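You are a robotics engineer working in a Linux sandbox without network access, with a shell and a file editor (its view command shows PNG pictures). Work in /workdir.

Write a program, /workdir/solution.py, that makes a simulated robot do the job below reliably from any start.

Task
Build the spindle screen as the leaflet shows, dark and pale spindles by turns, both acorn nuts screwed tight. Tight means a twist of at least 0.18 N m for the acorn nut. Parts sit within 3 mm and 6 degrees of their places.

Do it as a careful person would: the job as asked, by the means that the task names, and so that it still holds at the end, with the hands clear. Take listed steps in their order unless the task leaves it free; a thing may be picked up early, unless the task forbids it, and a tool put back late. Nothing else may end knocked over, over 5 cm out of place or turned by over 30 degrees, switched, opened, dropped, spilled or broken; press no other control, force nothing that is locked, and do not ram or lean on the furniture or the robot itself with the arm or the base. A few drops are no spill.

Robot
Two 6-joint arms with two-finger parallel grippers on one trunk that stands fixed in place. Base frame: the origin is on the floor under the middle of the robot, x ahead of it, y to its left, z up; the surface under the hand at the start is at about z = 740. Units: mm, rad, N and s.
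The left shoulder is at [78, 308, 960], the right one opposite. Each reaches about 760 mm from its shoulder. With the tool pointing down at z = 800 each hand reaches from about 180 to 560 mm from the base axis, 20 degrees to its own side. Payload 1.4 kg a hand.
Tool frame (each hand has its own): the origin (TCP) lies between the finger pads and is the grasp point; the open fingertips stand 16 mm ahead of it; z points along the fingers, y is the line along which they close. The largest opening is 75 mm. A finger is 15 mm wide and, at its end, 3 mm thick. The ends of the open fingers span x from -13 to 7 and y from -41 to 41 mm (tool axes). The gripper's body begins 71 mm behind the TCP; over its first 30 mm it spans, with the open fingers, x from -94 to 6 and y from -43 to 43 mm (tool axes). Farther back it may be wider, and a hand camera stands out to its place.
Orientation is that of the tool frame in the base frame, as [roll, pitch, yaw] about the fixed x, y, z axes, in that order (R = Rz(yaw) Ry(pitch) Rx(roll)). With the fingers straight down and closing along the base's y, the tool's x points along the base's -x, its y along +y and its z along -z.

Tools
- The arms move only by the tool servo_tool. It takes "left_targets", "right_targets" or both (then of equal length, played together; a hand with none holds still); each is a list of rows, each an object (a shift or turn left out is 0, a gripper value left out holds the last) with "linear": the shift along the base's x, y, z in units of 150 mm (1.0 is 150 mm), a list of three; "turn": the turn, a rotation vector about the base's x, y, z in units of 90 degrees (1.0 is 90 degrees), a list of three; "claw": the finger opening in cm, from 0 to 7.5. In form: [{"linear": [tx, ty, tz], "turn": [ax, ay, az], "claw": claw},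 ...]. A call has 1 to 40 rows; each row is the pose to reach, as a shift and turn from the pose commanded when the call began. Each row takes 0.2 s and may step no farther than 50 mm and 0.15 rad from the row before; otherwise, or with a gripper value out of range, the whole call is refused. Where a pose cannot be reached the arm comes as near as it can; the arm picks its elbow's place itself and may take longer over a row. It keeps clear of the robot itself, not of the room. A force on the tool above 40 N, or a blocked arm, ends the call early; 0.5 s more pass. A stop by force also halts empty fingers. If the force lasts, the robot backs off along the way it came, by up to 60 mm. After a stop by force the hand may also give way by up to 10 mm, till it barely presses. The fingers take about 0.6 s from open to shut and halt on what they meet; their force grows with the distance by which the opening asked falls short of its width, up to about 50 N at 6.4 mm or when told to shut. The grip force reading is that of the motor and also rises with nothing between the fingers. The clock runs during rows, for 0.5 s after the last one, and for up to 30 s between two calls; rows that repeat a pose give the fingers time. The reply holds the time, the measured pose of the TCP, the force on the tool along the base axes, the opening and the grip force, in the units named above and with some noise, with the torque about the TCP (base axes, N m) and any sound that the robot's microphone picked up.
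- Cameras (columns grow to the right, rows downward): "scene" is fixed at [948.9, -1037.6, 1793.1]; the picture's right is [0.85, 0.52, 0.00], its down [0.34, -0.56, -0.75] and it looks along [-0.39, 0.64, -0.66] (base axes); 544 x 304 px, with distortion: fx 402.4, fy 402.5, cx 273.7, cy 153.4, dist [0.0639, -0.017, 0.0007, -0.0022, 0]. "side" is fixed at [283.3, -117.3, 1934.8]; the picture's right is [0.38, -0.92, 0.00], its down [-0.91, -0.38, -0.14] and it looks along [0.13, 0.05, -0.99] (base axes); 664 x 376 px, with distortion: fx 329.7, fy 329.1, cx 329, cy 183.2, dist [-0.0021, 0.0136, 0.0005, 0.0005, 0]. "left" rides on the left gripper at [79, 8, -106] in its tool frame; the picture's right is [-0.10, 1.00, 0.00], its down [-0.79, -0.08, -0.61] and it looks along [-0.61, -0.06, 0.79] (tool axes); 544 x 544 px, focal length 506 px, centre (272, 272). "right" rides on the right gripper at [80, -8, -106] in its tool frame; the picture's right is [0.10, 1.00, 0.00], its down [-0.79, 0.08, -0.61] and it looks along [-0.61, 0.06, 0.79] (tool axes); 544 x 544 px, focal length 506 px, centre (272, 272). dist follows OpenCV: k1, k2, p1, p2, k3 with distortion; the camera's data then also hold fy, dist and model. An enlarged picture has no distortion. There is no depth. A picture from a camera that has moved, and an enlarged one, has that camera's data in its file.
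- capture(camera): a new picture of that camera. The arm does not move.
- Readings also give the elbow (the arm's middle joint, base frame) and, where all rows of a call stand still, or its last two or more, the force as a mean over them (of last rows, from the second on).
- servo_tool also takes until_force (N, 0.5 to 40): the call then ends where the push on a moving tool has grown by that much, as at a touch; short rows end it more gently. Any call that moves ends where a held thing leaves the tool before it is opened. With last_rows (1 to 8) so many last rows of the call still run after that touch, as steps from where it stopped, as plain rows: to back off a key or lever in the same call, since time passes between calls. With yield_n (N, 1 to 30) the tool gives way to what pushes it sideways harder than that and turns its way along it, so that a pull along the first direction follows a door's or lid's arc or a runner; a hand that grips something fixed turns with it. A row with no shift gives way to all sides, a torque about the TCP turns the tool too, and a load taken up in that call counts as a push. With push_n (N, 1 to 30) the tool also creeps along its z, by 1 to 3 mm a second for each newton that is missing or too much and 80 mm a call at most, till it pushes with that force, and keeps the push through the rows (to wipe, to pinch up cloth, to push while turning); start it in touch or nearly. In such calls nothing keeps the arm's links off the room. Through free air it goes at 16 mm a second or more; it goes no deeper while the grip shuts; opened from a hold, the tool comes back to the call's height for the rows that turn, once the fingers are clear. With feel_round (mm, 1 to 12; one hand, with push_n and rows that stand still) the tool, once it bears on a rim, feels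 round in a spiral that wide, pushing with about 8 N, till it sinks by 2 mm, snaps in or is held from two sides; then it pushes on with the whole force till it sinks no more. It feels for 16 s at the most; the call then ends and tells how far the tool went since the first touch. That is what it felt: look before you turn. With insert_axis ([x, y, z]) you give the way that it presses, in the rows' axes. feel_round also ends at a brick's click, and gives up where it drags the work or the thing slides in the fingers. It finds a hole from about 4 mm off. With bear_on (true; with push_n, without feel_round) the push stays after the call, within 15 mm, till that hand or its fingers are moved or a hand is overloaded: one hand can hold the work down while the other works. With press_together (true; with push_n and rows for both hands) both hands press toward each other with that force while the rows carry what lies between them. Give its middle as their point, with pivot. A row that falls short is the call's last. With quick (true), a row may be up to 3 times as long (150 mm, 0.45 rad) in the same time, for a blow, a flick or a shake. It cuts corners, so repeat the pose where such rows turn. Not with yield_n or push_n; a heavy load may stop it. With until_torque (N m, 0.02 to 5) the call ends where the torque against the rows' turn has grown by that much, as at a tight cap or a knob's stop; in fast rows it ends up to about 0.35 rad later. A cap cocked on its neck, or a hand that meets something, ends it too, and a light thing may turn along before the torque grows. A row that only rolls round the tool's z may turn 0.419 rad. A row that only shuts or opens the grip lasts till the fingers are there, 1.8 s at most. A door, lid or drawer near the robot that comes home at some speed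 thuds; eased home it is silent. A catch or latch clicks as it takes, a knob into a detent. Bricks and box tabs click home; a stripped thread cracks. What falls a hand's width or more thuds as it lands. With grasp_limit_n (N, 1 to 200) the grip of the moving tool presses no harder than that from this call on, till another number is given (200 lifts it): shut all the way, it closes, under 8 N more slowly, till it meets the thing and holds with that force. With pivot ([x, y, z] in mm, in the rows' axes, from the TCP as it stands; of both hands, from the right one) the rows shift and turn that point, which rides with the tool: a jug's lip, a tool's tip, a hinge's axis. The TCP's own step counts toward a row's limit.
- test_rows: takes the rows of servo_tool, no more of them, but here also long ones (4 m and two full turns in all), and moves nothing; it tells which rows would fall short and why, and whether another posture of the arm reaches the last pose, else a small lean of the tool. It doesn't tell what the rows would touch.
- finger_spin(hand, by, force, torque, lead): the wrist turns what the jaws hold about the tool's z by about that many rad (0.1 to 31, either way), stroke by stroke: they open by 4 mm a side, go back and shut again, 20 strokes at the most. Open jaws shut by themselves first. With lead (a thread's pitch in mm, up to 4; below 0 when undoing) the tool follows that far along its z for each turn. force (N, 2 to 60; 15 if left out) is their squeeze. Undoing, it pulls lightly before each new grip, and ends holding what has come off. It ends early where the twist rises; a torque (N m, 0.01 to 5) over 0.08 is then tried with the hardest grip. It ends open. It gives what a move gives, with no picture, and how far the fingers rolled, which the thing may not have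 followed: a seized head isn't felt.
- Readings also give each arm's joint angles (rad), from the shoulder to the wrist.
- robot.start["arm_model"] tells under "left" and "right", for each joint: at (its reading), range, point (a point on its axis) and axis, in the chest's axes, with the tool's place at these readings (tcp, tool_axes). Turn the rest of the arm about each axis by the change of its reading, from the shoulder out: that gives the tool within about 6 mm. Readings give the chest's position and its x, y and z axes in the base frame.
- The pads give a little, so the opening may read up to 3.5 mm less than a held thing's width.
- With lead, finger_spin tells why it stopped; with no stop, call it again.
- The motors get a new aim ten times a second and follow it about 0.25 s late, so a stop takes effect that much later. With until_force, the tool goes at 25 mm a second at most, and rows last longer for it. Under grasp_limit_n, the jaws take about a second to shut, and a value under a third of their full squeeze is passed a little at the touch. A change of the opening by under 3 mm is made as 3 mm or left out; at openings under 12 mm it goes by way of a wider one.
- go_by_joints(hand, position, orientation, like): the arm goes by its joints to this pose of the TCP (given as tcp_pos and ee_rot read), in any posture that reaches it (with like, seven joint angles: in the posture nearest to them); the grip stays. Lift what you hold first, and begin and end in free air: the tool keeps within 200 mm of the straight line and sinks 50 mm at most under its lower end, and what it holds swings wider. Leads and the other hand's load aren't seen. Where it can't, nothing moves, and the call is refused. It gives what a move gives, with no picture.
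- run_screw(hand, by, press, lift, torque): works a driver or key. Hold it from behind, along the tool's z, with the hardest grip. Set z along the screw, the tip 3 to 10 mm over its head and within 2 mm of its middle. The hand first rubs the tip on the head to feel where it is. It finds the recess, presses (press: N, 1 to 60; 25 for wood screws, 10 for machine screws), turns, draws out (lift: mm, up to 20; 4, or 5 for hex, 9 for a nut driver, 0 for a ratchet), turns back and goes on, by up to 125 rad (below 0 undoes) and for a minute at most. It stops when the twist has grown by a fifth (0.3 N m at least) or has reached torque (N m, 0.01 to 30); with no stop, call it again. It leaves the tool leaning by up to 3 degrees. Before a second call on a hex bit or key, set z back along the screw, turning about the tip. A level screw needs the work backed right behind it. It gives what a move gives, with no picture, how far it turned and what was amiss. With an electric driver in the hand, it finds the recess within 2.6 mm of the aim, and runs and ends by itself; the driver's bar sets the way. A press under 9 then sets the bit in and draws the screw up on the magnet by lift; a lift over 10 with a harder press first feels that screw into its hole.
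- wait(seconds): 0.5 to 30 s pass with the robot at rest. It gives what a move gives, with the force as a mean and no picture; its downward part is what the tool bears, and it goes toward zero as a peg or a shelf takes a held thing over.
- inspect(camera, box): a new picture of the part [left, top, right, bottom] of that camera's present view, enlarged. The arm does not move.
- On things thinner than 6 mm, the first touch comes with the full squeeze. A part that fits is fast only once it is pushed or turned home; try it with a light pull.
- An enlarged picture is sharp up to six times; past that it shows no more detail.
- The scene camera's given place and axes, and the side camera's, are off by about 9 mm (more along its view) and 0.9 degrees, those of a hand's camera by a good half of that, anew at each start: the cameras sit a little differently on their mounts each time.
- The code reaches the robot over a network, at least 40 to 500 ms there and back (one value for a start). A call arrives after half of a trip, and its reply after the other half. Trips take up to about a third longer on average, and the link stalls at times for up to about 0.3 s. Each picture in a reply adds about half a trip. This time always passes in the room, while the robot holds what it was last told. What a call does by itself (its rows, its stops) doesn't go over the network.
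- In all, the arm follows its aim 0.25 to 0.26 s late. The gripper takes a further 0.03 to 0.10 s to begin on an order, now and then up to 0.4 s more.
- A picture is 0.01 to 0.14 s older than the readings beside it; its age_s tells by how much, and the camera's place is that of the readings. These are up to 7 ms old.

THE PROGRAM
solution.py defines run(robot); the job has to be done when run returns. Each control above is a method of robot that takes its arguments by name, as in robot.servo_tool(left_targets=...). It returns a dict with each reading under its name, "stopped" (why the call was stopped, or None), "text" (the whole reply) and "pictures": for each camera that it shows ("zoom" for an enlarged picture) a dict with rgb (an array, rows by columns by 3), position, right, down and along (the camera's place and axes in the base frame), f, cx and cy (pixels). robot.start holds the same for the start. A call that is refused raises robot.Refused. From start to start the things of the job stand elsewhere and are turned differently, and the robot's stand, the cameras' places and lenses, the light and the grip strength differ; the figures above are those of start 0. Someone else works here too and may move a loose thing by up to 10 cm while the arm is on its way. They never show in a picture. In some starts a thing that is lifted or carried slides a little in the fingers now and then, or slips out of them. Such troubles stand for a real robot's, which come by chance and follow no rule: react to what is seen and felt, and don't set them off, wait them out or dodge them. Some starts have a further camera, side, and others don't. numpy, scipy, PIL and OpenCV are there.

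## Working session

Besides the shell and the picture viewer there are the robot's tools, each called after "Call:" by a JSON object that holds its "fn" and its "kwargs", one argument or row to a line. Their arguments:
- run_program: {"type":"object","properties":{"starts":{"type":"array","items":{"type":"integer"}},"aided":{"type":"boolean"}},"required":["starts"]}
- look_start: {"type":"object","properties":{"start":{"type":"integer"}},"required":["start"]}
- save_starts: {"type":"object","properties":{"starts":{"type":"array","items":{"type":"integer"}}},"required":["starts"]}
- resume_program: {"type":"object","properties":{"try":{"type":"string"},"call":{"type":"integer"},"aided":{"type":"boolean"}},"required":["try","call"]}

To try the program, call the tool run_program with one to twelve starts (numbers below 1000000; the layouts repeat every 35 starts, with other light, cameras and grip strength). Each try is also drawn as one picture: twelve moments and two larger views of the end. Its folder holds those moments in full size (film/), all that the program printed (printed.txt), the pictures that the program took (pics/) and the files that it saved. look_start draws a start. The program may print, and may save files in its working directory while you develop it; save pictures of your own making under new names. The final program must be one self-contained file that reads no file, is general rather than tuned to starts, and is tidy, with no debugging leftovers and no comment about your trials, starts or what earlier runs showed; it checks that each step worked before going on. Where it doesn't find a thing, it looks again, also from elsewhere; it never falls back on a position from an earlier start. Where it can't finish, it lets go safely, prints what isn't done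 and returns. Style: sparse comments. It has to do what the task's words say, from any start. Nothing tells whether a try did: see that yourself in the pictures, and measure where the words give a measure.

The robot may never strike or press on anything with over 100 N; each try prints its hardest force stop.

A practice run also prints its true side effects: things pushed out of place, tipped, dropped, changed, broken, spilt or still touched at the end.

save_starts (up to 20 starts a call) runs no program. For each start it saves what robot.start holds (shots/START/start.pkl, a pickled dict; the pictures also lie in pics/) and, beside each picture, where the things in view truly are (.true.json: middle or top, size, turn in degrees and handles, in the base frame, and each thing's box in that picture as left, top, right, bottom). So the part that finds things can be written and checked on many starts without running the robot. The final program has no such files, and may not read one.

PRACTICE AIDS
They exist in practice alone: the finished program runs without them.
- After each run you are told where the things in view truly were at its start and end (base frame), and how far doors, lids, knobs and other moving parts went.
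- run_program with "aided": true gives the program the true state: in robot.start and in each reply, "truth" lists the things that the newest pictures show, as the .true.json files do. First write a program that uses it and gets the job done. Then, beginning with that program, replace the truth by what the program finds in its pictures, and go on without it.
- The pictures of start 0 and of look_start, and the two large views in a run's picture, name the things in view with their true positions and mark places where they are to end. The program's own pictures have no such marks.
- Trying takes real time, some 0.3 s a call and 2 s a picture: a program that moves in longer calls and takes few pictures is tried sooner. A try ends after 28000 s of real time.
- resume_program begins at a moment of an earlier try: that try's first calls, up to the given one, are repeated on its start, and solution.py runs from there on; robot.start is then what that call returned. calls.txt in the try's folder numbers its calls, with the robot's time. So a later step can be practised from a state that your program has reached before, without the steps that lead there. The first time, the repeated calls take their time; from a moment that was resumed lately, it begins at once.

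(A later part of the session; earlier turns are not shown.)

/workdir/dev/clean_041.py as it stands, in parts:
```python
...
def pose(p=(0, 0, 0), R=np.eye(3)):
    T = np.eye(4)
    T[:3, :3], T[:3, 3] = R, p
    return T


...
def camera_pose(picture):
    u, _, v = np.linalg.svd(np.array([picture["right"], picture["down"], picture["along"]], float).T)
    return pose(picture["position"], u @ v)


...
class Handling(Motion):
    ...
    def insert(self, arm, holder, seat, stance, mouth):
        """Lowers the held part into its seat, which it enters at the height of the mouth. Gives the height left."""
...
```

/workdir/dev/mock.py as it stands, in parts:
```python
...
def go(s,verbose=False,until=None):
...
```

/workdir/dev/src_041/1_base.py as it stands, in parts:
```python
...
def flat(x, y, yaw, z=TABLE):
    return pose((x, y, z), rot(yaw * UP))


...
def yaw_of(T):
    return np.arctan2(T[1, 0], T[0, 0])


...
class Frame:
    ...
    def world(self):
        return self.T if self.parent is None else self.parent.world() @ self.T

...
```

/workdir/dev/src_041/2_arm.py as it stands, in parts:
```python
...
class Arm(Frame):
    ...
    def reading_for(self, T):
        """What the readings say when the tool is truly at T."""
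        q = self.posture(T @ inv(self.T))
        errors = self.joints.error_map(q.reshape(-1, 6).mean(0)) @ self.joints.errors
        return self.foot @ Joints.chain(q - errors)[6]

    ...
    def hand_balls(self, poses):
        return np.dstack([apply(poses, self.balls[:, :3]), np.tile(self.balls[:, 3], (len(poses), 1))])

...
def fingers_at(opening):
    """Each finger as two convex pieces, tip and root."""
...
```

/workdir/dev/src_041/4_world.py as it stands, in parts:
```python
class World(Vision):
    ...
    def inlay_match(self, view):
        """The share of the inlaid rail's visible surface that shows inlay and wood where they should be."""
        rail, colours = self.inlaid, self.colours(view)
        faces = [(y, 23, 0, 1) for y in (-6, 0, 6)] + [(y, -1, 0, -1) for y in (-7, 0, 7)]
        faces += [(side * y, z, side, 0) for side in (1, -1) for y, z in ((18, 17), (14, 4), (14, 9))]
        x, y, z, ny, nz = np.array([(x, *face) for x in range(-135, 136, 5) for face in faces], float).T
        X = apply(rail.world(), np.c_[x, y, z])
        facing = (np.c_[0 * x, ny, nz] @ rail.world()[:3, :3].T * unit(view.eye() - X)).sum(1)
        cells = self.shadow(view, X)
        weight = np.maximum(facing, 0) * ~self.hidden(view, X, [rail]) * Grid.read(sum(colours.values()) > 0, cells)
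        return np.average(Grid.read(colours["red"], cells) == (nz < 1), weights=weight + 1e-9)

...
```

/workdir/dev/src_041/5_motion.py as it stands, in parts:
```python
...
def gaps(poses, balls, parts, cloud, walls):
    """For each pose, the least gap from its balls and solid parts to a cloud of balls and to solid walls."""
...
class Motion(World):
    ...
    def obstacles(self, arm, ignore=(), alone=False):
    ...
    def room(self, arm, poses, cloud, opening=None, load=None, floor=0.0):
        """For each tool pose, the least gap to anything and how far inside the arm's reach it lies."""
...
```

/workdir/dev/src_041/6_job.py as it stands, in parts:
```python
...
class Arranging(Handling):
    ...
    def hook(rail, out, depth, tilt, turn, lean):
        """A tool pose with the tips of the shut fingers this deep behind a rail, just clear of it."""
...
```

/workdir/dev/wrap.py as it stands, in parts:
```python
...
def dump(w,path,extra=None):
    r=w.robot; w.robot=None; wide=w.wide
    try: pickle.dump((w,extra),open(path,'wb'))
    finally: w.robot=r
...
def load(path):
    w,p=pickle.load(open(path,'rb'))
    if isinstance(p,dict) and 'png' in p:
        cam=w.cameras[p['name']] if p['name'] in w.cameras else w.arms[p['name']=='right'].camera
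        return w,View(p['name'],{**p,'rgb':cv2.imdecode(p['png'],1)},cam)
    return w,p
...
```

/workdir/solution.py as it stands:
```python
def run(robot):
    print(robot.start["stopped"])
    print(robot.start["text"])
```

```bash
cd /workdir; cp dev/clean_041.py solution.py; tail -30 /tmp/rp1376.txt | cut -c1-260; grep -rh "short by" runs/*/log.txt | cut -c1-330 | tail -40
```

```text
70 left gap 3 jump 1.1 0.1 bad [] plinth [511.4 -33.7] 87.2 l base [-0. -8.  2.] j [-0.3 -0.2  0.3 -1.9  0.2 -0.6] r base [-14.  -8.   2.] j [-0.1  0.3  0.  -4.   0.4  0.7]
      seen True 0.7 [ 0.  0. -0.  0.  0.  0.]
72 left gap 4 jump 1.0 0.1 bad [] plinth [511.5 -33.6] 87.3 l base [-0. -8.  2.] j [-0.3 -0.2  0.4 -1.9  0.2 -0.6] r base [-14.  -8.   2.] j [-0.1  0.3  0.  -4.   0.4  0.7]
      seen True 0.6 [ 0.  0. -0.  0.  0.  0.]
81 right gap 6 jump 0.6 0.2 bad [] plinth [511.5 -33.7] 87.3 l base [-0. -8.  2.] j [-0.3 -0.2  0.4 -1.9  0.2 -0.6] r base [-14.  -8.   2.] j [-0.1  0.3  0.1 -3.9  0.5  0.7]
      seen True 0.7 [ 0. -0. -0.  0.  0.  0.]
83 right gap 1 jump 0.5 0.1 bad [] plinth [511.5 -33.7] 87.3 l base [-0. -8.  2.] j [-0.3 -0.2  0.4 -1.9  0.2 -0.6] r base [-14.  -8.   2.] j [-0.   0.3  0.1 -4.   0.5  0.7]
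      seen True 0.7 [ 0. -0. -0.  0.  0.  0.]
      rods [9, 9] [array([0, 0, 0]), array([0, 0, 0])]
         carry True [([0.0, 0.1, 0.0], [-0.0, 0.0, 0.0]), ([0.1, -0.1, 0.0], [0.0, -0.0, -0.0])] [array([0, 0, 0]), array([0, 0, 0])] [9, 9]
         carry True [([0.0, 0.2, 0.0], [-0.0, 0.0, 0.0]), ([0.1, -0.1, -0.0], [0.0, -0.0, -0.0])] [array([0, 0, 0]), array([0, 0, 0])] [9, 9]
         carry True [([0.0, -0.0, 0.0], [-0.0, -0.0, -0.0]), ([0.1, 0.0, 0.1], [0.0, -0.0, -0.0])] [array([0, 0, 0]), array([0, 0, 0])] [9, 9]
96 right gap 14 jump 3.4 0.3 bad [] plinth [418.7 -23.9] 89.8 l base [ 2. -7.  2.] j [-0.2 -0.2  0.4 -1.9  0.2 -0.6] r base [-11.  -7.   3.] j [ 0.   0.4  0.3 -4.2  0.5  0.8]
         now [419. -24. 740.] 89.8
== spindle 1 of the lower row
      plan dark spindle 11.1 ('left', [-0.2, 0.74, -0.64, -0.0, -0.0, 44.0])
99 left gap 4 jump 0.6 0.2 bad [] plinth [418.7 -24.1] 89.7 l base [ 2. -7.  2.] j [-0.2 -0.3  0.3 -1.9  0.2 -0.6] r base [-11.  -7.   3.] j [ 0.   0.4  0.3 -4.1  0.5  0.8]
      seen True 0.4 [-0.  0.  0.  0.  0.  0.]
101 left gap 2 jump 0.7 0.1 bad [] plinth [418.7 -24.1] 89.7 l base [ 2. -7.  1.] j [-0.2 -0.3  0.3 -1.8  0.1 -0.6] r base [-11.  -7.   3.] j [ 0.   0.4  0.3 -4.1  0.5  0.8]
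      seen True 0.3 [-0.  0.  0.  0.  0.  0.]
106 left gap 1 jump 0.6 0.2 bad [] plinth [418.7 -24.1] 89.7 l base [ 2. -7.  1.] j [-0.2 -0.3  0.4 -1.8  0.1 -0.6] r base [-11.  -7.   3.] j [ 0.   0.4  0.3 -4.1  0.5  0.8]
116 left gap 3 jump 1.4 0.2 bad [] plinth [418.7 -24. ] 89.7 l base [ 2. -7.  1.] j [-0.2 -0.3  0.4 -1.8  0.2 -0.5] r base [-11.  -7.   3.] j [-0.   0.4  0.3 -4.1  0.5  0.8]
      in hand [ 0. -0. -0. -0.  0. -0.] doubt 0.5
120 left gap 1 jump 0.3 0.1 bad [] plinth [418.6 -24. ] 89.7 l base [ 2. -7.  1.] j [-0.2 -0.3  0.4 -1.8  0.2 -0.5] r base [-11.  -7.   3.] j [-0.   0.4  0.3 -4.1  0.5  0.8]
      in hand [ 0. -0. -0.  0.  0. -0.] doubt 0.4
126 left gap 32 jump 1.6 0.1 bad ['dark spindle'] plinth [418.8 -24.1] 89.7 l base [ 2. -7.  1.] j [-0.2 -0.3  0.4 -1.8  0.2 -0.5] r base [-11.  -7.   3.] j [-0.   0.4  0.3 -4.1  0.5  0.8]
      stands False [0. 0. 0.] 0.0
Trouble: the dark spindle does not stand in its hole.
      TROUBLE Trouble('the dark spindle does not stand in its hole') 
diverged at /workdir/runs/042_start1376/pics/130_left.png, wanted right
[139 271s] !! servo_tool None ["right hand out of reach, approached as far as the arm can: row 17 (row 17: the arm would meet the robot's body; short by 13.0 mm and 0.07 rad)", "right joints allow a turn about the tool's z of: [2.443, -1.92]"]
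[174 207s] !! servo_tool None ['left hand out of reach, approached as far as the arm can: row 3 (row 3: joint 4 at its end (1 is at the shoulder); short by 8.0 mm and 0.0 rad)', "left joints allow a turn about the tool's z of: [1.396, 0.0]"]
[782 1382s] !! servo_tool None ['right hand out of reach, approached as far as the arm can: row 15 (row 15: joint 4 at its end (1 is at the shoulder); short by 4.0 mm and 0.035 rad)', "right joints allow a turn about the tool's z of: [0.0, -0.524]"]
[786 1398s] !! servo_tool None ['right hand out of reach, approached as far as the arm can: row 5 (row 5: joint 4 at its end (1 is at the shoulder); short by 9.0 mm and 0.052 rad)', "right joints allow a turn about the tool's z of: [0.0, -0.698]"]
[790 1413s] !! servo_tool None ['right hand out of reach, approached as far as the arm can: row 5 (row 5: joint 4 at its end (1 is at the shoulder); short by 19.0 mm and 0.087 rad)', "right joints allow a turn about the tool's z of: [0.0, -0.698]"]
[794 1427s] !! servo_tool None ['right hand out of reach, approached as far as the arm can: row 6 (row 6: joint 4 at its end (1 is at the shoulder); short by 21.0 mm and 0.087 rad)', "right joints allow a turn about the tool's z of: [0.0, -0.524]"]
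[798 1442s] !! servo_tool None ['right hand out of reach, approached as far as the arm can: row 4 (row 4: joint 4 at its end (1 is at the shoulder); short by 10.0 mm and 0.052 rad)', "right joints allow a turn about the tool's z of: [0.0, -0.698]"]
[802 1457s] !! servo_tool None ['right hand out of reach, approached as far as the arm can: row 7 (row 7: joint 4 at its end (1 is at the shoulder); short by 9.0 mm and 0.052 rad)', "right joints allow a turn about the tool's z of: [0.0, -0.524]"]
[806 1472s] !! servo_tool None ['right hand out of reach, approached as far as the arm can: row 6 (row 6: joint 4 at its end (1 is at the shoulder); short by 11.0 mm and 0.052 rad)', "right joints allow a turn about the tool's z of: [0.0, -0.524]"]
[87 231s] !! servo_tool None ['right hand out of reach, approached as far as the arm can: row 13 (row 13: the arm would meet the other arm; short by 6.0 mm and 0.0 rad)', "right joints allow a turn about the tool's z of: [0.698, 0.0]"]
[88 234s] !! servo_tool None ['left hand out of reach, approached as far as the arm can: row 1 (row 1: the arm would meet the other arm; short by 10.0 mm and 0.0 rad)', "left joints allow a turn about the tool's z of: [0.0, -1.92]"]
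[89 236s] !! servo_tool None ['left hand out of reach, approached as far as the arm can: row 1 (row 1: the arm would meet the other arm; short by 12.0 mm and 0.017 rad)', "left joints allow a turn about the tool's z of: [0.0, -1.92]"]
[90 239s] !! servo_tool None ['left hand out of reach, approached as far as the arm can: row 1 (row 1: the arm would meet the other arm; short by 12.0 mm and 0.017 rad)', "left joints allow a turn about the tool's z of: [0.0, -1.92]"]
[91 242s] !! servo_tool None ['left hand out of reach, approached as far as the arm can: row 1 (row 1: the arm would meet the other arm; short by 11.0 mm and 0.017 rad)', "left joints allow a turn about the tool's z of: [0.0, -1.92]"]
[92 244s] !! servo_tool None ['left hand out of reach, approached as far as the arm can: row 1 (row 1: the arm would meet the other arm; short by 12.0 mm and 0.017 rad)', "left joints allow a turn about the tool's z of: [0.0, -1.92]"]
[93 247s] !! servo_tool None ['left hand out of reach, approached as far as the arm can: row 1 (row 1: the arm would meet the other arm; short by 12.0 mm and 0.017 rad)', "left joints allow a turn about the tool's z of: [0.0, -1.92]"]
[94 249s] !! servo_tool None ['left hand out of reach, approached as far as the arm can: row 1 (row 1: the arm would meet the other arm; short by 12.0 mm and 0.017 rad)', "left joints allow a turn about the tool's z of: [0.0, -1.92]"]
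[109 272s] !! servo_tool None ["left hand out of reach, approached as far as the arm can: row 3 (row 3: the arm would meet the robot's body; short by 6.0 mm and 0.0 rad)", "left joints allow a turn about the tool's z of: [2.269, -2.269]"]
[110 273s] !! servo_tool None ["left hand out of reach, approached as far as the arm can: row 1 (row 1: the arm would meet the robot's body; short by 6.0 mm and 0.017 rad)", "left joints allow a turn about the tool's z of: [2.269, -2.269]"]
[793 1649s] !! servo_tool None ["right hand out of reach, approached as far as the arm can: row 12 (row 12: the arm would meet the robot's body; short by 12.0 mm and 0.017 rad)", "right joints allow a turn about the tool's z of: [1.047, 0.0]"]
[986 2191s] !! servo_tool None ["right hand out of reach, approached as far as the arm can: row 21 (row 21: the arm would meet the robot's body; short by 18.0 mm and 0.035 rad)", "right joints allow a turn about the tool's z of: [0.698, -1.745]"]
[996 2231s] !! servo_tool None ["right hand out of reach, approached as far as the arm can: row 21 (row 21: the arm would meet the robot's body; short by 16.0 mm and 0.035 rad)", "right joints allow a turn about the tool's z of: [0.698, -1.745]"]
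[524 895s] !! servo_tool None ['right hand out of reach, approached as far as the arm can: row 1 (row 1: joint 6 at its end (1 is at the shoulder); short by 9.0 mm and 0.017 rad)', "right joints allow a turn about the tool's z of: [0.0, -3.665]"]
[525 897s] !! servo_tool None ['right hand out of reach, approached as far as the arm can: row 1 (row 1: joint 6 at its end (1 is at the shoulder); short by 7.0 mm and 0.035 rad)', "right joints allow a turn about the tool's z of: [0.0, -4.189]"]
[526 898s] !! servo_tool None ['right hand out of reach, approached as far as the arm can: row 1 (row 1: joint 6 at its end (1 is at the shoulder); short by 4.0 mm and 0.017 rad)', "right joints allow a turn about the tool's z of: [0.0, -4.189]"]
[812 1716s] !! servo_tool None ["right hand out of reach, approached as far as the arm can: row 1 (row 1: the arm can't take that pose from this posture; short by 0.0 mm and 0.07 rad)", "right joints allow a turn about the tool's z of: [3.491, -0.698]"]
```

```bash
cd /workdir; cat dev/mock.py; cat dev/full.py; grep -n "class Arm" -A150 dev/src/2_*.py | head -220
```

```text
"""kinematic mock: perfect vision, no forces; checks the planning on all layouts"""
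import sys,traceback; sys.path.insert(0,'/workdir/dev')
from util import *
LAY=pickle.load(open('/workdir/dev/lay.pkl','rb'))
VERB=[False]
class Fake:
    class Refused(Exception): pass
    def __init__(s,st):
        s.start=st; s.t=0; s.n=0; s.pics=0; s.T={a:pose(st[a+'_tcp_pos'],Rotation.from_euler('xyz',st[a+'_ee_rot']).as_matrix()) for a in('left','right')}; s.o={'left':75,'right':75}; s.tw=0; s.turn=0; s.shut={}; s.tight=0
    def servo_tool(s,**k):
        s.n+=1; s.t+=0.8; s.tw=0; rows=0
        for a in s.w.arms:
            R=k.get(a.name+'_targets')
            if not R: continue
            assert len(R)<=40; rows=len(R); prev=np.zeros(6); T0=s.T[a.name]; P=T0
            for r in R:
                c=np.r_[np.array(r['linear'])*150,np.array(r['turn'])*np.pi/2]; T=shifted(T0,c); d=difference(P,T); P=T; m=3 if k.get('quick') else 1
                if norm(d[:3])>50*m or norm(d[3:])>0.15*m: raise s.Refused('row %s'%d)
                if 'claw' in r:
                    o=r['claw']*10
                    if o==0 and s.shut.get(a.name): o=s.o[a.name]
                    elif o==0:
                        o=0; p=a.world()[:3,3]
                        if min(x.distance(apply(inv(s.w.plinth.world()),p[None]))[0] for x in s.w.plinth.solids[2:])<3 and p[2]<TABLE+180: o=9
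                        else:
                            b=min([b for b in s.w.bodies if b.name in GRIPS],key=lambda b:min(x.distance(apply(inv(b.world()),p[None]))[0] for x in b.solids))
                            if min(x.distance(apply(inv(b.world()),p[None]))[0] for x in b.solids)<6: o=GRIPS[b.name].width-1
                    s.o[a.name]=o; s.shut[a.name]=r['claw']==0
            s.T[a.name]=P
            s.tw=0.5*s.tight
        s.t+=0.2*rows
        out={'stopped':None,'text':''}
        for a,T in s.T.items(): out.update({a+'_tcp_pos':T[:3,3],a+'_ee_rot':Rotation.from_matrix(T[:3,:3]).as_euler('xyz'),a+'_opening':s.o[a],a+'_wrist_force':[0,0,0],a+'_gripper_force':40*bool(s.shut.get(a)),a+'_moment':[0,0,s.tw]})
        return out
class Mock(Builder):
    def snap(s,arm): s.robot.pics+=1; s.robot.t+=0.4; return None
    def zoom(s,*a): return None
    def calibrate_camera(s,*a): return True
    def study(s,v): return {b:True for b in s.bodies if b.known}
    explore=study
    def lay(s,v,b,*a): return {b:True}
    def screw(s,nut,height=None,snug=False):
        s.robot.tight=not height
        super().screw(nut,height,snug); return 0
def make(s,seed=0):
    st=pickle.load(open('/workdir/shots/%d/start.pkl'%s,'rb')); r=Fake(st); w=Mock(r); r.w=w; TP=truth(s); L=LAY[s]
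    for b in w.loose[:5]: b.put(None,flat(*TP[b.name][:2,3],yaw_of(TP[b.name])),np.zeros(6)+1e-3)
    nuts=[n for n in L['nuts']]
    w.bare=np.zeros(Grid.SHAPE,bool); X=Grid.points(0); w.bare=(X[...,0]>L['edge'])&(abs(X[...,1])<600)&(X[...,0]<L['edge']+620)
    rg=np.random.default_rng(seed)
    for k,n in enumerate(w.nuts):
        if k<len(nuts): n.put(None,flat(*nuts[k],0),np.zeros(6)+1e-3)
        else:
            free=w.free_table(w.loose)
            while True:
                p=np.array([rg.uniform(L['edge']+40,440),-np.sign(nuts[0][1])*rg.uniform(150,400),TABLE])
                if Grid.read(free,p)>45: break
            n.put(None,flat(*p[:2],0),np.zeros(6)+1e-3)
    return w
def fmt(v):
    if isinstance(v,(float,np.floating)): return '%.1f'%v
    if isinstance(v,np.ndarray): return str(v.round(0))
    if isinstance(v,Body): return v.name
    return str(v)
def go(s,verbose=False,until=None):
    w=make(s); t=time.process_time(); ev=[]; cur=['']
    def note(*a):
        if verbose: print('[%d %.0f %.0f]'%(w.robot.n,w.robot.t,time.process_time()-t),*map(fmt,a))
        if a[0] in('TROUBLE','MOVE','STOW','SHOVE','NO WAY','STOPPED','MISSED') or a[0]=='plan' and a[2]<2: ev.append(cur[0][:18]+': '+' '.join(map(fmt,a)))
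    M.note=note
    try:
        for name,step in w.steps():
            cur[0]=name
            if name==until: return w
            if verbose: print('==',name)
            w.persist(step)
        res='ok'
    except Trouble as e: res='FAIL %s: %s'%(name,e)
    except Exception: res='CRASH '+traceback.format_exc()
    print('start',s,res,'calls',w.robot.n,'pics',w.robot.pics,'t %.0f cpu %.0f'%(w.robot.t,time.process_time()-t)); print('\n'.join('     '+e[:150] for e in ev[:14]),flush=True)
    return w
if __name__=='__main__':
    v='-v' in sys.argv
    for s in sys.argv[1:]:
        if s!='-v': go(int(s),v)
import sys; sys.path.insert(0,'/workdir/dev')
from wrap import *
import main as M
def run(robot,resume=None,skip=0):
    w=begin(robot,resume=resume)
    def job():
        for k,(name,step) in enumerate(w.steps()):
            if k<skip: continue
            note('=====',k,name)
            try: w.persist(step)
            except Trouble as e: note('GAVE UP',name,e); print('GAVE UP',name,e); w.give_up(); return
            checkpoint(w,'%02d'%(k+1))
        print('DONE')
    guarded(job)
86:class Arm(Frame):
87-    """The true tool frame. Its own error is what the chain's model misses; that fades as it moves."""
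88-
89-    WANDER = spread(0.5, 0.5, 0.12, 0.15)
90-
91-    def __init__(self, belief, name, start):
92-        self.name, self.side = name, 1 if name == "left" else -1
93-        points = np.array(start["arm_model"][name]["point"]) + start["chest position"]
94-        self.foot = pose((points[0, 0], points[0, 1], points[1, 2]))
95-        self.base = Frame(belief, None, self.foot, [15, 4, 6, 0.2 * DEG, 0.8 * DEG, 0.2 * DEG])
96-        self.joints = Joints(belief, self.base)
97-        super().__init__(belief, self.joints, pose(), self.WANDER)
98-        self.reading, self.opening, self.held, self.calibrated = None, None, None, False
99-        self.update(start)
100-        self.command, self.lag, self.free_twists, self.trail = self.reading, np.zeros(6), [0.1], []
101-        self.mount = inv(self.reading) @ camera_pose(start["pictures"][name])
102-        self.camera = Frame(belief, self, self.mount, spread(4, 10, 0.5, 0.5))
103-        self.balls = np.vstack([HAND_BALLS, np.r_[apply(self.mount, (0, 0, -14)), 18]])
104-
105-    def update(self, reply):
106-        opening = reply[self.name + "_opening"]
107-        if opening != self.opening:
108-            self.opening, self.fingers = opening, fingers_at(opening)
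109-        self.force, self.twist = np.array(reply[self.name + "_wrist_force"]), reply[self.name + "_moment"][2]
110-        self.squeeze = reply[self.name + "_gripper_force"]
111-        R = Rotation.from_euler("xyz", reply[self.name + "_ee_rot"]).as_matrix()
112-        self.read(pose(reply[self.name + "_tcp_pos"], R))
113-
114-    def read(self, T):
115-        if self.reading is not None:
116-            keep = np.exp(-way(self.reading, T) / 25)
117-            self.T = pose(keep * self.T[:3, 3], rot(keep * rotvec(self.T[:3, :3])))
118-            self.belief.P[self.slots] *= keep
119-            self.belief.P[:, self.slots] *= keep
120-            self.loosen(self.WANDER * np.sqrt(1 - keep ** 2))
121-        self.reading = T
122-        self.joints.follow(Joints.solve(inv(self.foot) @ T)[0])
123-
124-    def reading_for(self, T):
125-        """What the readings say when the tool is truly at T."""
126-        q = self.posture(T @ inv(self.T))
127-        errors = self.joints.error_map(q.reshape(-1, 6).mean(0)) @ self.joints.errors
128-        return self.foot @ Joints.chain(q - errors)[6]
129-
130-    def reach(self, T):
131-        """About how many mm the poses lie inside the arm's reach, and the links' balls there."""
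132-        q, spare, balls = Joints.solve(inv(self.base.T) @ T)
133-        q = q - self.joints.map @ self.joints.errors
134-        balls[..., :3] = apply(self.base.T, balls[..., :3])
135-        return np.minimum(spare - 4, 200 * np.minimum(q - LOWEST, HIGHEST - q).min(-1)), balls
136-
137-    def within_limits(self, command):
138-        q = Joints.solve(inv(self.foot) @ command)[0]
139-        allowed = np.clip(q, LOWEST + 0.012, HIGHEST - 0.012)
140-        return command if (q == allowed).all() else self.foot @ Joints.chain(allowed)[6]
141-
142-    def posture(self, T):
143-        return Joints.solve(inv(self.base.T) @ T)[0]
144-
145-    def sweep(self, a, b):
146-        """Tool poses along a straight way through joint space."""
147-        probes = self.base.T @ Joints.chain(np.linspace(a, b, 5))[6]
148-        count = int(max(map(way, probes, probes[1:])) / 5) + 2
149-        return list(self.base.T @ Joints.chain(np.linspace(a, b, count)[1:])[6])
150-
151-    def bearing(self, p):
152-        return np.arctan2(p[1] - self.foot[1, 3], p[0] - self.foot[0, 3])
153-
154-    def hand_balls(self, poses):
155-        return np.dstack([apply(poses, self.balls[:, :3]), np.tile(self.balls[:, 3], (len(poses), 1))])
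156-
157-    def link_balls(self, T, margin=0.0):
158-        return np.vstack([self.reach(T)[1] + (0, 0, 0, margin), self.hand_balls(T[None])[0]])
159-
160-    def cloud(self):
161-        ends = np.vstack([PALM.points] + [finger.points for finger in self.fingers])
162-        return np.vstack([self.link_balls(self.world(), 28), np.c_[apply(self.world(), ends), np.full(len(ends), 20)]])
163-
164-
165-def fingers_at(opening):
166-    """Each finger as two convex pieces, tip and root."""
167-    pieces = []
168-    for side in (1, -1):
169-        points = (FINGER + (0, opening / 2, 0)) * (1, side, 1)
170-        knee = np.array([(-29, side * opening / 2, -11.1), (-29, side * (opening / 2 + 7.65), -11.1),
171-                         (6.19, side * opening / 2, -11.1), points[2]])
172-        pieces += [Hull(np.vstack([points[ends], knee])) for ends in ([0, 1, 4, 5, 11], [3, 6, 7, 8, 9, 10])]
173-    return pieces
174-
175-
176-SHUT_FINGERS = fingers_at(0)
177-
178-
179-def camera_pose(picture):
180-    u, _, v = np.linalg.svd(np.array([picture["right"], picture["down"], picture["along"]], float).T)
181-    return pose(picture["position"], u @ v)
182-
183-
```

```bash
cd /workdir; cmp solution.py dev/clean_041.py && echo "solution.py is the validated one"; sed -n 1,85p dev/src/2_*.py; grep -n "^FINGER\|^PALM\|^HAND_BALLS\|^PAD_MIDDLE" -A4 dev/src/*.py
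python - <<'EOF'
import json,glob,numpy as np,sys
sys.path.insert(0,'dev')
from util import *
import pickle
st=pickle.load(open('shots/1376/start.pkl','rb'))
for f in sorted(glob.glob('runs/042_start1376/pics/*_left.json'))[-18:]:
    j=json.load(open(f)); r=pose(st['left_tcp_pos'],Rotation.from_euler('xyz',st['left_ee_rot']).as_matrix())
    mount=inv(r)@camera_pose(st['pictures']['left']); T=camera_pose(j)@inv(mount)
    print(f[-14:],T[:3,3].round(1),'z',T[:3,2].round(2),'x',T[:3,0].round(2))
EOF
```

```text
solution.py is the validated one
# ---------------------------------------------------------------- arms

# From each joint to the next, the joints' axes and their ranges.
LINKS = np.array([(0, 0, 0), (20, 0, 0), (0, 0, 264), (-60, 0, 245), (0, 0, 74), (0, 0, 0), (44, 0, 166.4)])
AXES = np.eye(3)[[2, 1, 1, 1, 0, 2]]
LOWEST = np.array([-2.5, -1.53, 0.03, -1.536, -1.53, -2.06])
HIGHEST = np.array([2.5, 2.05, 3.04, 1.536, 1.53, 2.06])

# One finger, with y counted from its pad, and the edges of it that the hand's camera sees.
FINGER = np.array([(6.19, 0, 16), (6.65, 2.74, 16.94), (6.64, 7.65, -11.1), (6.6, 24.59, -51.69),
                   (-17.03, 0, 2.18), (-4.4, 0, 16), (-57.28, 2.75, -42.03), (6.19, 0, -58), (-70, 0, -58),
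                   (-70, 25, -58), (6.6, 25, -58), (-4.4, 2.74, 16.5)])
FINGER_EDGES = [(1, 2, 0.15, 0.85, 8), (2, 3, 0.1, 0.7, 12), (0, 1, 0.3, 0.7, 2), (5, 4, 0.3, 0.8, 3),
                (4, 6, 0.1, 0.9, 12)]
PAD_MIDDLE = np.array([-2.5, 0, 7.5])
PALM = Box((-94, -46, -101), (7, 46, -57))
HAND_BALLS = np.array([(-44, 0, z, 33) for z in (-115, -140, -166)] + [(x, 0, -116, 12) for x in range(0, 71, 14)])


class Joints(Frame):
    """The arm's chain; its errors are offsets of the joints and their give under gravity."""

    def __init__(self, belief, base):
        super().__init__(belief, base, pose(), DEG * np.array([0.3, 0.5, 0.7, 3, 0.7, 1.5, 0.04, 0.08, 0.2, 0.25]))
        self.errors = DEG * np.array([0, 0, 0, 0, 0, 0, 0.04, 0.1, 0.4, 0.5])
        self.q, self.load = np.zeros(6), 0.0

    @staticmethod
    def chain(q):
        """The six joints' frames and the tool's, along the first axis."""
        turns = Rotation.from_rotvec((q[..., None] * AXES).reshape(-1, 3)).as_matrix()
        frames = np.tile(np.eye(4), q.shape[:-1] + (7, 1, 1))
        frames[..., :3, 3], frames[..., :6, :3, :3] = LINKS, turns.reshape(q.shape + (3, 3))
        return np.array(list(itertools.accumulate(np.moveaxis(frames, -3, 0), np.matmul)))

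    @staticmethod
    def solve(T):
        """Joint angles for tool poses, how many mm of stretch are to spare, and balls round the links."""
        R = T[..., :3, :3]
        wrist = T[..., :3, 3] - R @ LINKS[6]
        swing = np.arctan2(wrist[..., 1], wrist[..., 0])
        c, s = np.cos(swing)[..., None], np.sin(swing)[..., None]
        radial, across = c * R[..., 0, :] + s * R[..., 1, :], c * R[..., 1, :] - s * R[..., 0, :]
        pitch = np.arctan2(radial[..., 2], R[..., 2, 2]) % (2 * np.pi)
        r = np.hypot(wrist[..., 0], wrist[..., 1]) - LINKS[1, 0] - LINKS[4, 2] * np.sin(pitch)
        z = wrist[..., 2] - LINKS[4, 2] * np.cos(pitch)
        upper, fore = LINKS[2, 2], norm(LINKS[3])
        bend = np.arccos(np.clip((r * r + z * z - upper ** 2 - fore ** 2) / (2 * upper * fore), -1, 1))
        shoulder = np.arctan2(r, z) - np.arctan2(fore * np.sin(bend), upper + fore * np.cos(bend))
        elbow = bend - np.arctan2(LINKS[3, 0], LINKS[3, 2])
        q = np.stack([swing, shoulder, elbow, pitch - shoulder - elbow, -np.arcsin(np.clip(across[..., 2], -1, 1)),
                      np.arctan2(across[..., 0], across[..., 1])], -1)
        top = upper * np.stack([np.sin(shoulder), np.cos(shoulder)])
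        end = np.stack([r, z])
        ahead, aside = np.stack([np.sin(pitch), np.cos(pitch)]), np.stack([np.cos(pitch), -np.sin(pitch)])
        spots = [t * top for t in (0.2, 0.4, 0.6, 0.8)] + [top + t * (end - top) for t in np.linspace(0, 1, 7)]
        out, up = np.moveaxis(np.array(spots + [end + LINKS[4, 2] * ahead - 62 * aside]), 0, -1)
        out = out + LINKS[1, 0]
        return q, upper + fore - np.hypot(r, z), np.stack([out * c, out * s, up, np.full_like(up, 40)], -1)

    def error_map(self, q):
        F = self.chain(q)
        p = F[:, :3, 3]
        weights = [(1, (p[1] + p[2]) / 2, 12), (2, (p[2] + p[3]) / 2, 12), (3, p[4], 4),
                   (5, apply(F[6], (-45, 0, -100)), 10), (5, p[6], self.load)]
        M = np.eye(6, 10)
        for j in range(1, 5):
            moment = sum(np.cross(at - p[j], -newtons * UP) for link, at, newtons in weights if link >= j)
            M[j, 5 + j] = moment @ F[j, :3, :3] @ AXES[j] / 1000
        return M

    def nudge(self, delta):
        self.errors = self.errors + delta
        self.T = self.chain(self.q + self.map @ self.errors)[6]

    def follow(self, q):
        self.q, self.map = q, self.error_map(q)
        self.nudge(0)

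    def own_twists(self):
        F = self.parent.world() @ self.chain(self.q + self.map @ self.errors)[:6]
        axes = np.einsum("jab,jb->ja", F[:, :3, :3], AXES)
        return np.c_[np.cross(F[:, :3, 3], axes), axes].T @ self.map


dev/src/2_arm.py:10:FINGER = np.array([(6.19, 0, 16), (6.65, 2.74, 16.94), (6.64, 7.65, -11.1), (6.6, 24.59, -51.69),
dev/src/2_arm.py-11-                   (-17.03, 0, 2.18), (-4.4, 0, 16), (-57.28, 2.75, -42.03), (6.19, 0, -58), (-70, 0, -58),
dev/src/2_arm.py-12-                   (-70, 25, -58), (6.6, 25, -58), (-4.4, 2.74, 16.5)])
dev/src/2_arm.py:13:FINGER_EDGES = [(1, 2, 0.15, 0.85, 8), (2, 3, 0.1, 0.7, 12), (0, 1, 0.3, 0.7, 2), (5, 4, 0.3, 0.8, 3),
dev/src/2_arm.py-14-                (4, 6, 0.1, 0.9, 12)]
dev/src/2_arm.py:15:PAD_MIDDLE = np.array([-2.5, 0, 7.5])
dev/src/2_arm.py:16:PALM = Box((-94, -46, -101), (7, 46, -57))
dev/src/2_arm.py:17:HAND_BALLS = np.array([(-44, 0, z, 33) for z in (-115, -140, -166)] + [(x, 0, -116, 12) for x in range(0, 71, 14)])
dev/src/2_arm.py-18-
dev/src/2_arm.py-19-
dev/src/2_arm.py-20-class Joints(Frame):
dev/src/2_arm.py-21-    """The arm's chain; its errors are offsets of the joints and their give under gravity."""
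/566_left.json [416.6  71.5 904.2] z [ 0.33  0.02 -0.94] x [-0.94  0.01 -0.33]
/575_left.json [404.7  71.5 927.1] z [ 0.33  0.02 -0.94] x [-0.94  0.01 -0.33]
/578_left.json [ 283.6   30.8 1025.3] z [ 0.31 -0.1  -0.94] x [-0.88  0.34 -0.33]
/581_left.json [187.8   2.4 807.2] z [-0.68 -0.25 -0.69] x [-0.01  0.94 -0.34]
/583_left.json [171.8  -8.7 785.6] z [-0.67 -0.27 -0.69] x [-0.02  0.93 -0.36]
/596_left.json [189.5   3.  806.1] z [-0.68 -0.28 -0.68] x [-0.04  0.94 -0.34]
/598_left.json [172.2  -8.7 784.2] z [-0.68 -0.27 -0.68] x [-0.02  0.94 -0.35]
/610_left.json [189.7   2.9 806.3] z [-0.69 -0.27 -0.68] x [-0.04  0.94 -0.33]
/612_left.json [172.3  -7.8 785.7] z [-0.68 -0.27 -0.69] x [-0.01  0.94 -0.35]
/627_left.json [256.8 156.4 916. ] z [-0.04  0.01 -1.  ] x [-0.82  0.56  0.04]
/634_left.json [188.5   0.9 803.1] z [-0.69 -0.26 -0.68] x [-0.03  0.95 -0.32]
/636_left.json [171.7  -7.8 786.1] z [-0.68 -0.27 -0.68] x [-0.01  0.93 -0.36]
/647_left.json [189.1   2.2 803.4] z [-0.68 -0.28 -0.67] x [-0.04  0.94 -0.34]
/649_left.json [172.9  -8.6 786.3] z [-0.68 -0.27 -0.69] x [-0.01  0.94 -0.35]
/661_left.json [190.8   2.3 807. ] z [-0.68 -0.27 -0.68] x [-0.04  0.94 -0.34]
/663_left.json [172.6  -7.6 785. ] z [-0.68 -0.27 -0.68] x [-0.02  0.94 -0.35]
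/675_left.json [189.9  -0.2 807.1] z [-0.69 -0.28 -0.67] x [-0.04  0.94 -0.35]
/677_left.json [170.4  -7.9 785.3] z [-0.68 -0.27 -0.68] x [-0.02  0.94 -0.35]
```

```bash
cd /workdir; cat > /tmp/h1.py <<'EOF'
import sys; sys.path.insert(0,'/workdir/dev')
from mock import *
import os
if os.path.exists('/tmp/w11.pkl'): w=pickle.load(open('/tmp/w11.pkl','rb'))
else:
    w=go(11,until='the inlaid rail'); pickle.dump(w,open('/tmp/w11.pkl','wb'))
arm=w.arms[0]; hand=[(pose(),s) for s in fingers_at(0)+[PALM]]
T=pose((162.6,-10.6,775.4),Rotation.from_euler('xyz',[-2.386,0.354,1.594]).as_matrix())[None]
print('guard gap at stop',gaps(T,arm.hand_balls(T),hand,GUARD.cloud,GUARD.solids))
print(w.plinth.at(),w.inlaid.at(),np.degrees(yaw_of(w.inlaid.T)))
w.plinth.put(None,flat(418.7,-24,np.pi/2),np.zeros(6)+1e-3); w.inlaid.put(None,flat(184,-24,93*DEG),np.zeros(6)+1e-3)
for a,b,j in zip(w.arms,((2,-7,1),(-11,-7,3)),((-0.2,-0.3,0.4,-1.8,0.2,-0.5),(0,0.4,0.3,-4.1,0.5,0.8))):
    a.base.T=pose(a.foot[:3,3]+b); a.joints.errors[:6]=np.array(j)*DEG
rail=w.inlaid; out=rail.world()[:3,1]*np.sign(rail.world()[0,1]); pull=(240-rail.at()[0])*out; stroke=pull+3*out-2*UP
for depth in (7,5):
  ways=np.array(list(itertools.product(range(30,81,5),range(0,360,15),(-15,0,15,30))))*DEG
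  poses=np.array([w.hook(rail,out,depth,*a) for a in ways])
  costs=4*abs(ways[:,0])+1.5*abs(np.sin(ways[:,1]))+2*abs(ways[:,2])
  for arm in w.arms:
    cloud=w.obstacles(arm,[rail],alone=True)
    g0,r0=w.room(arm,poses,cloud,0,floor=-3); g1,r1=w.room(arm,pose(stroke)@poses,cloud,0,floor=-5)
    read=np.array([arm.reading_for(T) for T in poses]); gg=gaps(read,arm.hand_balls(read),hand,GUARD.cloud,GUARD.solids)
    gt=gaps(poses,arm.hand_balls(poses),hand,TRUNK.cloud,TRUNK.solids)
    m=np.minimum(2*np.minimum(np.minimum(g0,g1),6),np.minimum(r0,r1)/3-2)-costs
    print(depth,arm.name)
    for t in range(30,81,5):
        k=np.flatnonzero(abs(ways[:,0]/DEG-t)<1); k=k[m[k].argmax()]
        print('  ',np.degrees(ways[k]).round(),'merit %.1f gap %.1f end %.1f guard %.1f trunk %.1f reach %.0f %.0f'%(m[k],g0[k],g1[k],gg[k],gt[k],r0[k],r1[k]),read[k][:3,3].round(1))
EOF
time python /tmp/h1.py
```

```text
guard gap at stop [2.19]
[429.88 -14.99 740.  ] [239.92 -12.86 740.  ] 92.99999999999999Traceback (most recent call last):
  File "/tmp/h1.py", line 21, in <module>
    g0,r0=w.room(arm,poses,cloud,0,floor=-3); g1,r1=w.room(arm,pose(stroke)@poses,cloud,0,floor=-5)
          ~~~~~~^^^^^^^^^^^^^^^^^^^^^^^^^^^^
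  File "/workdir/dev/main.py", line 1313, in room
    for T in (T for owner, T in self.dead_ends if owner is arm):
                                ^^^^^^^^^^^^^^
AttributeError: 'Mock' object has no attribute 'dead_ends'

real	0m2.166s
user	0m2.077s
sys	0m0.060s
```

```bash
cd /workdir; sed -i 's#/tmp/w11.pkl#/tmp/w11_new.pkl#g' /tmp/h1.py; time python /tmp/h1.py
```

```text
guard gap at stop [2.19]
[429.88 -14.99 740.  ] [180. -16. 740.] 92.99999999999999
7 left
   [ 30. 270.   0.] merit -17.0 gap -6.7 end 3.2 guard -6.1 trunk -6.7 reach 132 100 [146.  -16.6 774.9]
   [ 35. 150.  30.] merit -14.9 gap -4.5 end -5.3 guard -2.0 trunk -4.5 reach 113 118 [159.9 -14.7 772.3]
   [ 40. 165.  15.] merit -10.5 gap -3.4 end 3.0 guard 1.5 trunk -3.4 reach 143 101 [162.2 -13.9 774. ]
   [ 45. 165.   0.] merit -15.6 gap -6.1 end -0.2 guard -0.3 trunk -6.1 reach 70 28 [161.8 -16.9 774.9]
   [ 50. 150.   0.] merit -13.4 gap -4.6 end -2.0 guard -3.4 trunk -4.6 reach 55 10 [160.4 -17.4 775.3]
   [ 55. 165.   0.] merit -16.7 gap -1.9 end -6.2 guard 0.8 trunk -1.9 reach 31 -19 [159.3 -17.4 774. ]
   [ 60. 135.   0.] merit -19.1 gap -6.7 end -3.0 guard -6.5 trunk -5.4 reach 14 -35 [157.7 -19.1 774.9]
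   [ 65. 270.  30.] merit -20.6 gap -6.8 end -2.2 guard -7.3 trunk -6.7 reach 124 88 [138.6 -17.1 774.7]
   [ 70. 270.  30.] merit -24.3 gap -8.4 end -1.5 guard -7.5 trunk -8.4 reach 113 75 [133.  -17.6 774.5]
   [ 75. 270.  30.] merit -24.6 gap -8.4 end -5.2 guard -7.7 trunk -8.4 reach 98 56 [134.1 -17.8 774.2]
   [ 80. 270.  30.] merit -27.1 gap -8.2 end -9.5 guard -7.9 trunk -8.2 reach 79 35 [135.4 -18.  774.9]
7 right
   [30. 30. 30.] merit -16.4 gap -6.2 end 4.6 guard 1.5 trunk -6.2 reach 130 106 [167.4 -25.  778.3]
   [ 35. 270.   0.] merit -17.4 gap -6.7 end -3.2 guard -5.1 trunk -6.7 reach 105 69 [146.1 -24.3 782.2]
   [40.  0. 15.] merit -11.9 gap -4.3 end -1.7 guard 9.5 trunk -4.3 reach 126 83 [170.6 -26.4 780. ]
   [45.  0.  0.] merit -14.1 gap -2.9 end -5.5 guard 7.8 trunk -2.9 reach 48 5 [170.2 -21.8 782.2]
   [50. 15.  0.] merit -12.6 gap -4.4 end -3.4 guard 1.7 trunk -4.4 reach 31 -15 [168.8 -21.5 782.9]
   [55. 45.  0.] merit -17.0 gap -5.3 end 0.9 guard -1.0 trunk -5.3 reach 14 -30 [166.9 -19.8 783.7]
   [ 60. 255.  30.] merit -19.7 gap -6.5 end 3.9 guard -2.8 trunk -6.5 reach 88 56 [150.8 -22.5 783.3]
   [ 65. 270.  30.] merit -20.5 gap -6.7 end -3.2 guard -5.1 trunk -6.7 reach 105 69 [146.1 -24.3 782.2]
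   [ 70. 270.  30.] merit -24.3 gap -8.4 end -0.2 guard -4.6 trunk -8.4 reach 92 54 [141.  -23.9 782.5]
   [ 75. 270.  30.] merit -24.6 gap -8.4 end -7.2 guard -5.4 trunk -8.4 reach 75 33 [142.6 -22.9 782.8]
   [ 80. 285.  30.] merit -32.8 gap -10.9 end -12.4 guard -2.9 trunk -6.3 reach 77 31 [144.6 -25.9 784.3]
5 left
   [ 30. 255.   0.] merit -15.9 gap -6.2 end 1.2 guard -4.3 trunk -6.2 reach 125 89 [150.8 -16.3 777.5]
   [ 35. 150.  30.] merit -15.2 gap -3.8 end -5.5 guard -0.4 trunk -3.8 reach 113 118 [163.5 -14.5 774.4]
   [ 40. 180.   0.] merit -6.6 gap -1.9 end 0.3 guard 5.0 trunk -1.9 reach 82 43 [165.5 -16.7 776.5]
   [ 45. 165.   0.] merit -12.1 gap -4.3 end -2.7 guard 1.5 trunk -4.3 reach 67 25 [164.7 -17.4 777. ]
   [ 50. 150.   0.] merit -14.6 gap -4.6 end -5.2 guard -2.1 trunk -4.6 reach 50 6 [163.6 -19.3 777.4]
   [ 55. 255.  30.] merit -19.0 gap -6.3 end 11.3 guard -4.6 trunk -6.3 reach 161 123 [152.7 -14.4 776.6]
   [ 60. 240.  30.] merit -16.4 gap -4.9 end -3.1 guard -3.4 trunk -4.9 reach 169 126 [150.2 -12.4 775.6]
   [ 65. 315.  30.] merit -19.4 gap -6.4 end 0.1 guard -3.2 trunk -6.4 reach 12 -24 [144.7 -23.3 777.8]
   [ 70. 270.  30.] merit -21.6 gap -7.1 end -4.9 guard -7.4 trunk -6.9 reach 111 72 [135.7 -17.5 776.5]
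   [ 75. 300.  30.] merit -22.8 gap -7.6 end -7.0 guard -5.6 trunk -7.6 reach 24 -16 [134.2 -24.6 777.6]
   [ 80. 270.  30.] merit -23.7 gap -7.8 end -7.6 guard -7.9 trunk -7.7 reach 79 34 [135.4 -18.  776.9]
5 right
   [ 30. 255.   0.] merit -15.9 gap -6.2 end -3.1 guard -2.8 trunk -6.2 reach 115 82 [157.4 -24.2 783.8]
   [35. 15. 15.] merit -15.2 gap -5.9 end 6.2 guard 4.2 trunk -5.9 reach 128 86 [171.1 -23.9 782.3]
   [40.  0. 15.] merit -7.7 gap -2.2 end -2.2 guard 10.3 trunk -2.2 reach 123 80 [172.7 -25.5 782.1]
   [ 45. 255.  15.] merit -14.7 gap -4.8 end -3.6 guard -4.0 trunk -4.8 reach 99 66 [157.7 -23.2 784.7]
   [50. 45.  0.] merit -14.5 gap -5.0 end 5.6 guard -2.0 trunk -5.0 reach 32 -10 [170.4 -18.5 785.6]
   [55. 45.  0.] merit -18.7 gap -4.8 end -3.2 guard -1.9 trunk -4.8 reach 10 -35 [170.6 -17.7 785.8]
   [ 60. 240.  30.] merit -17.9 gap -5.7 end -2.0 guard -5.3 trunk -4.9 reach 52 19 [157.3 -19.6 786.5]
   [ 65. 240.  30.] merit -20.8 gap -6.9 end 0.9 guard -6.8 trunk -5.4 reach 41 6 [150.5 -19.2 786.8]
   [ 70. 270.  30.] merit -21.3 gap -6.9 end -3.6 guard -4.6 trunk -6.9 reach 90 51 [143.7 -23.7 784.6]
   [ 75. 285.  30.] merit -23.2 gap -7.7 end -7.5 guard -3.6 trunk -7.7 reach 97 53 [142.5 -26.9 784.1]
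   [ 80. 285.  30.] merit -32.4 gap -8.9 end -12.2 guard -4.9 trunk -7.5 reach 76 30 [144.5 -25.9 786.3]
real	0m23.272s
user	0m23.145s
sys	0m0.107s
```

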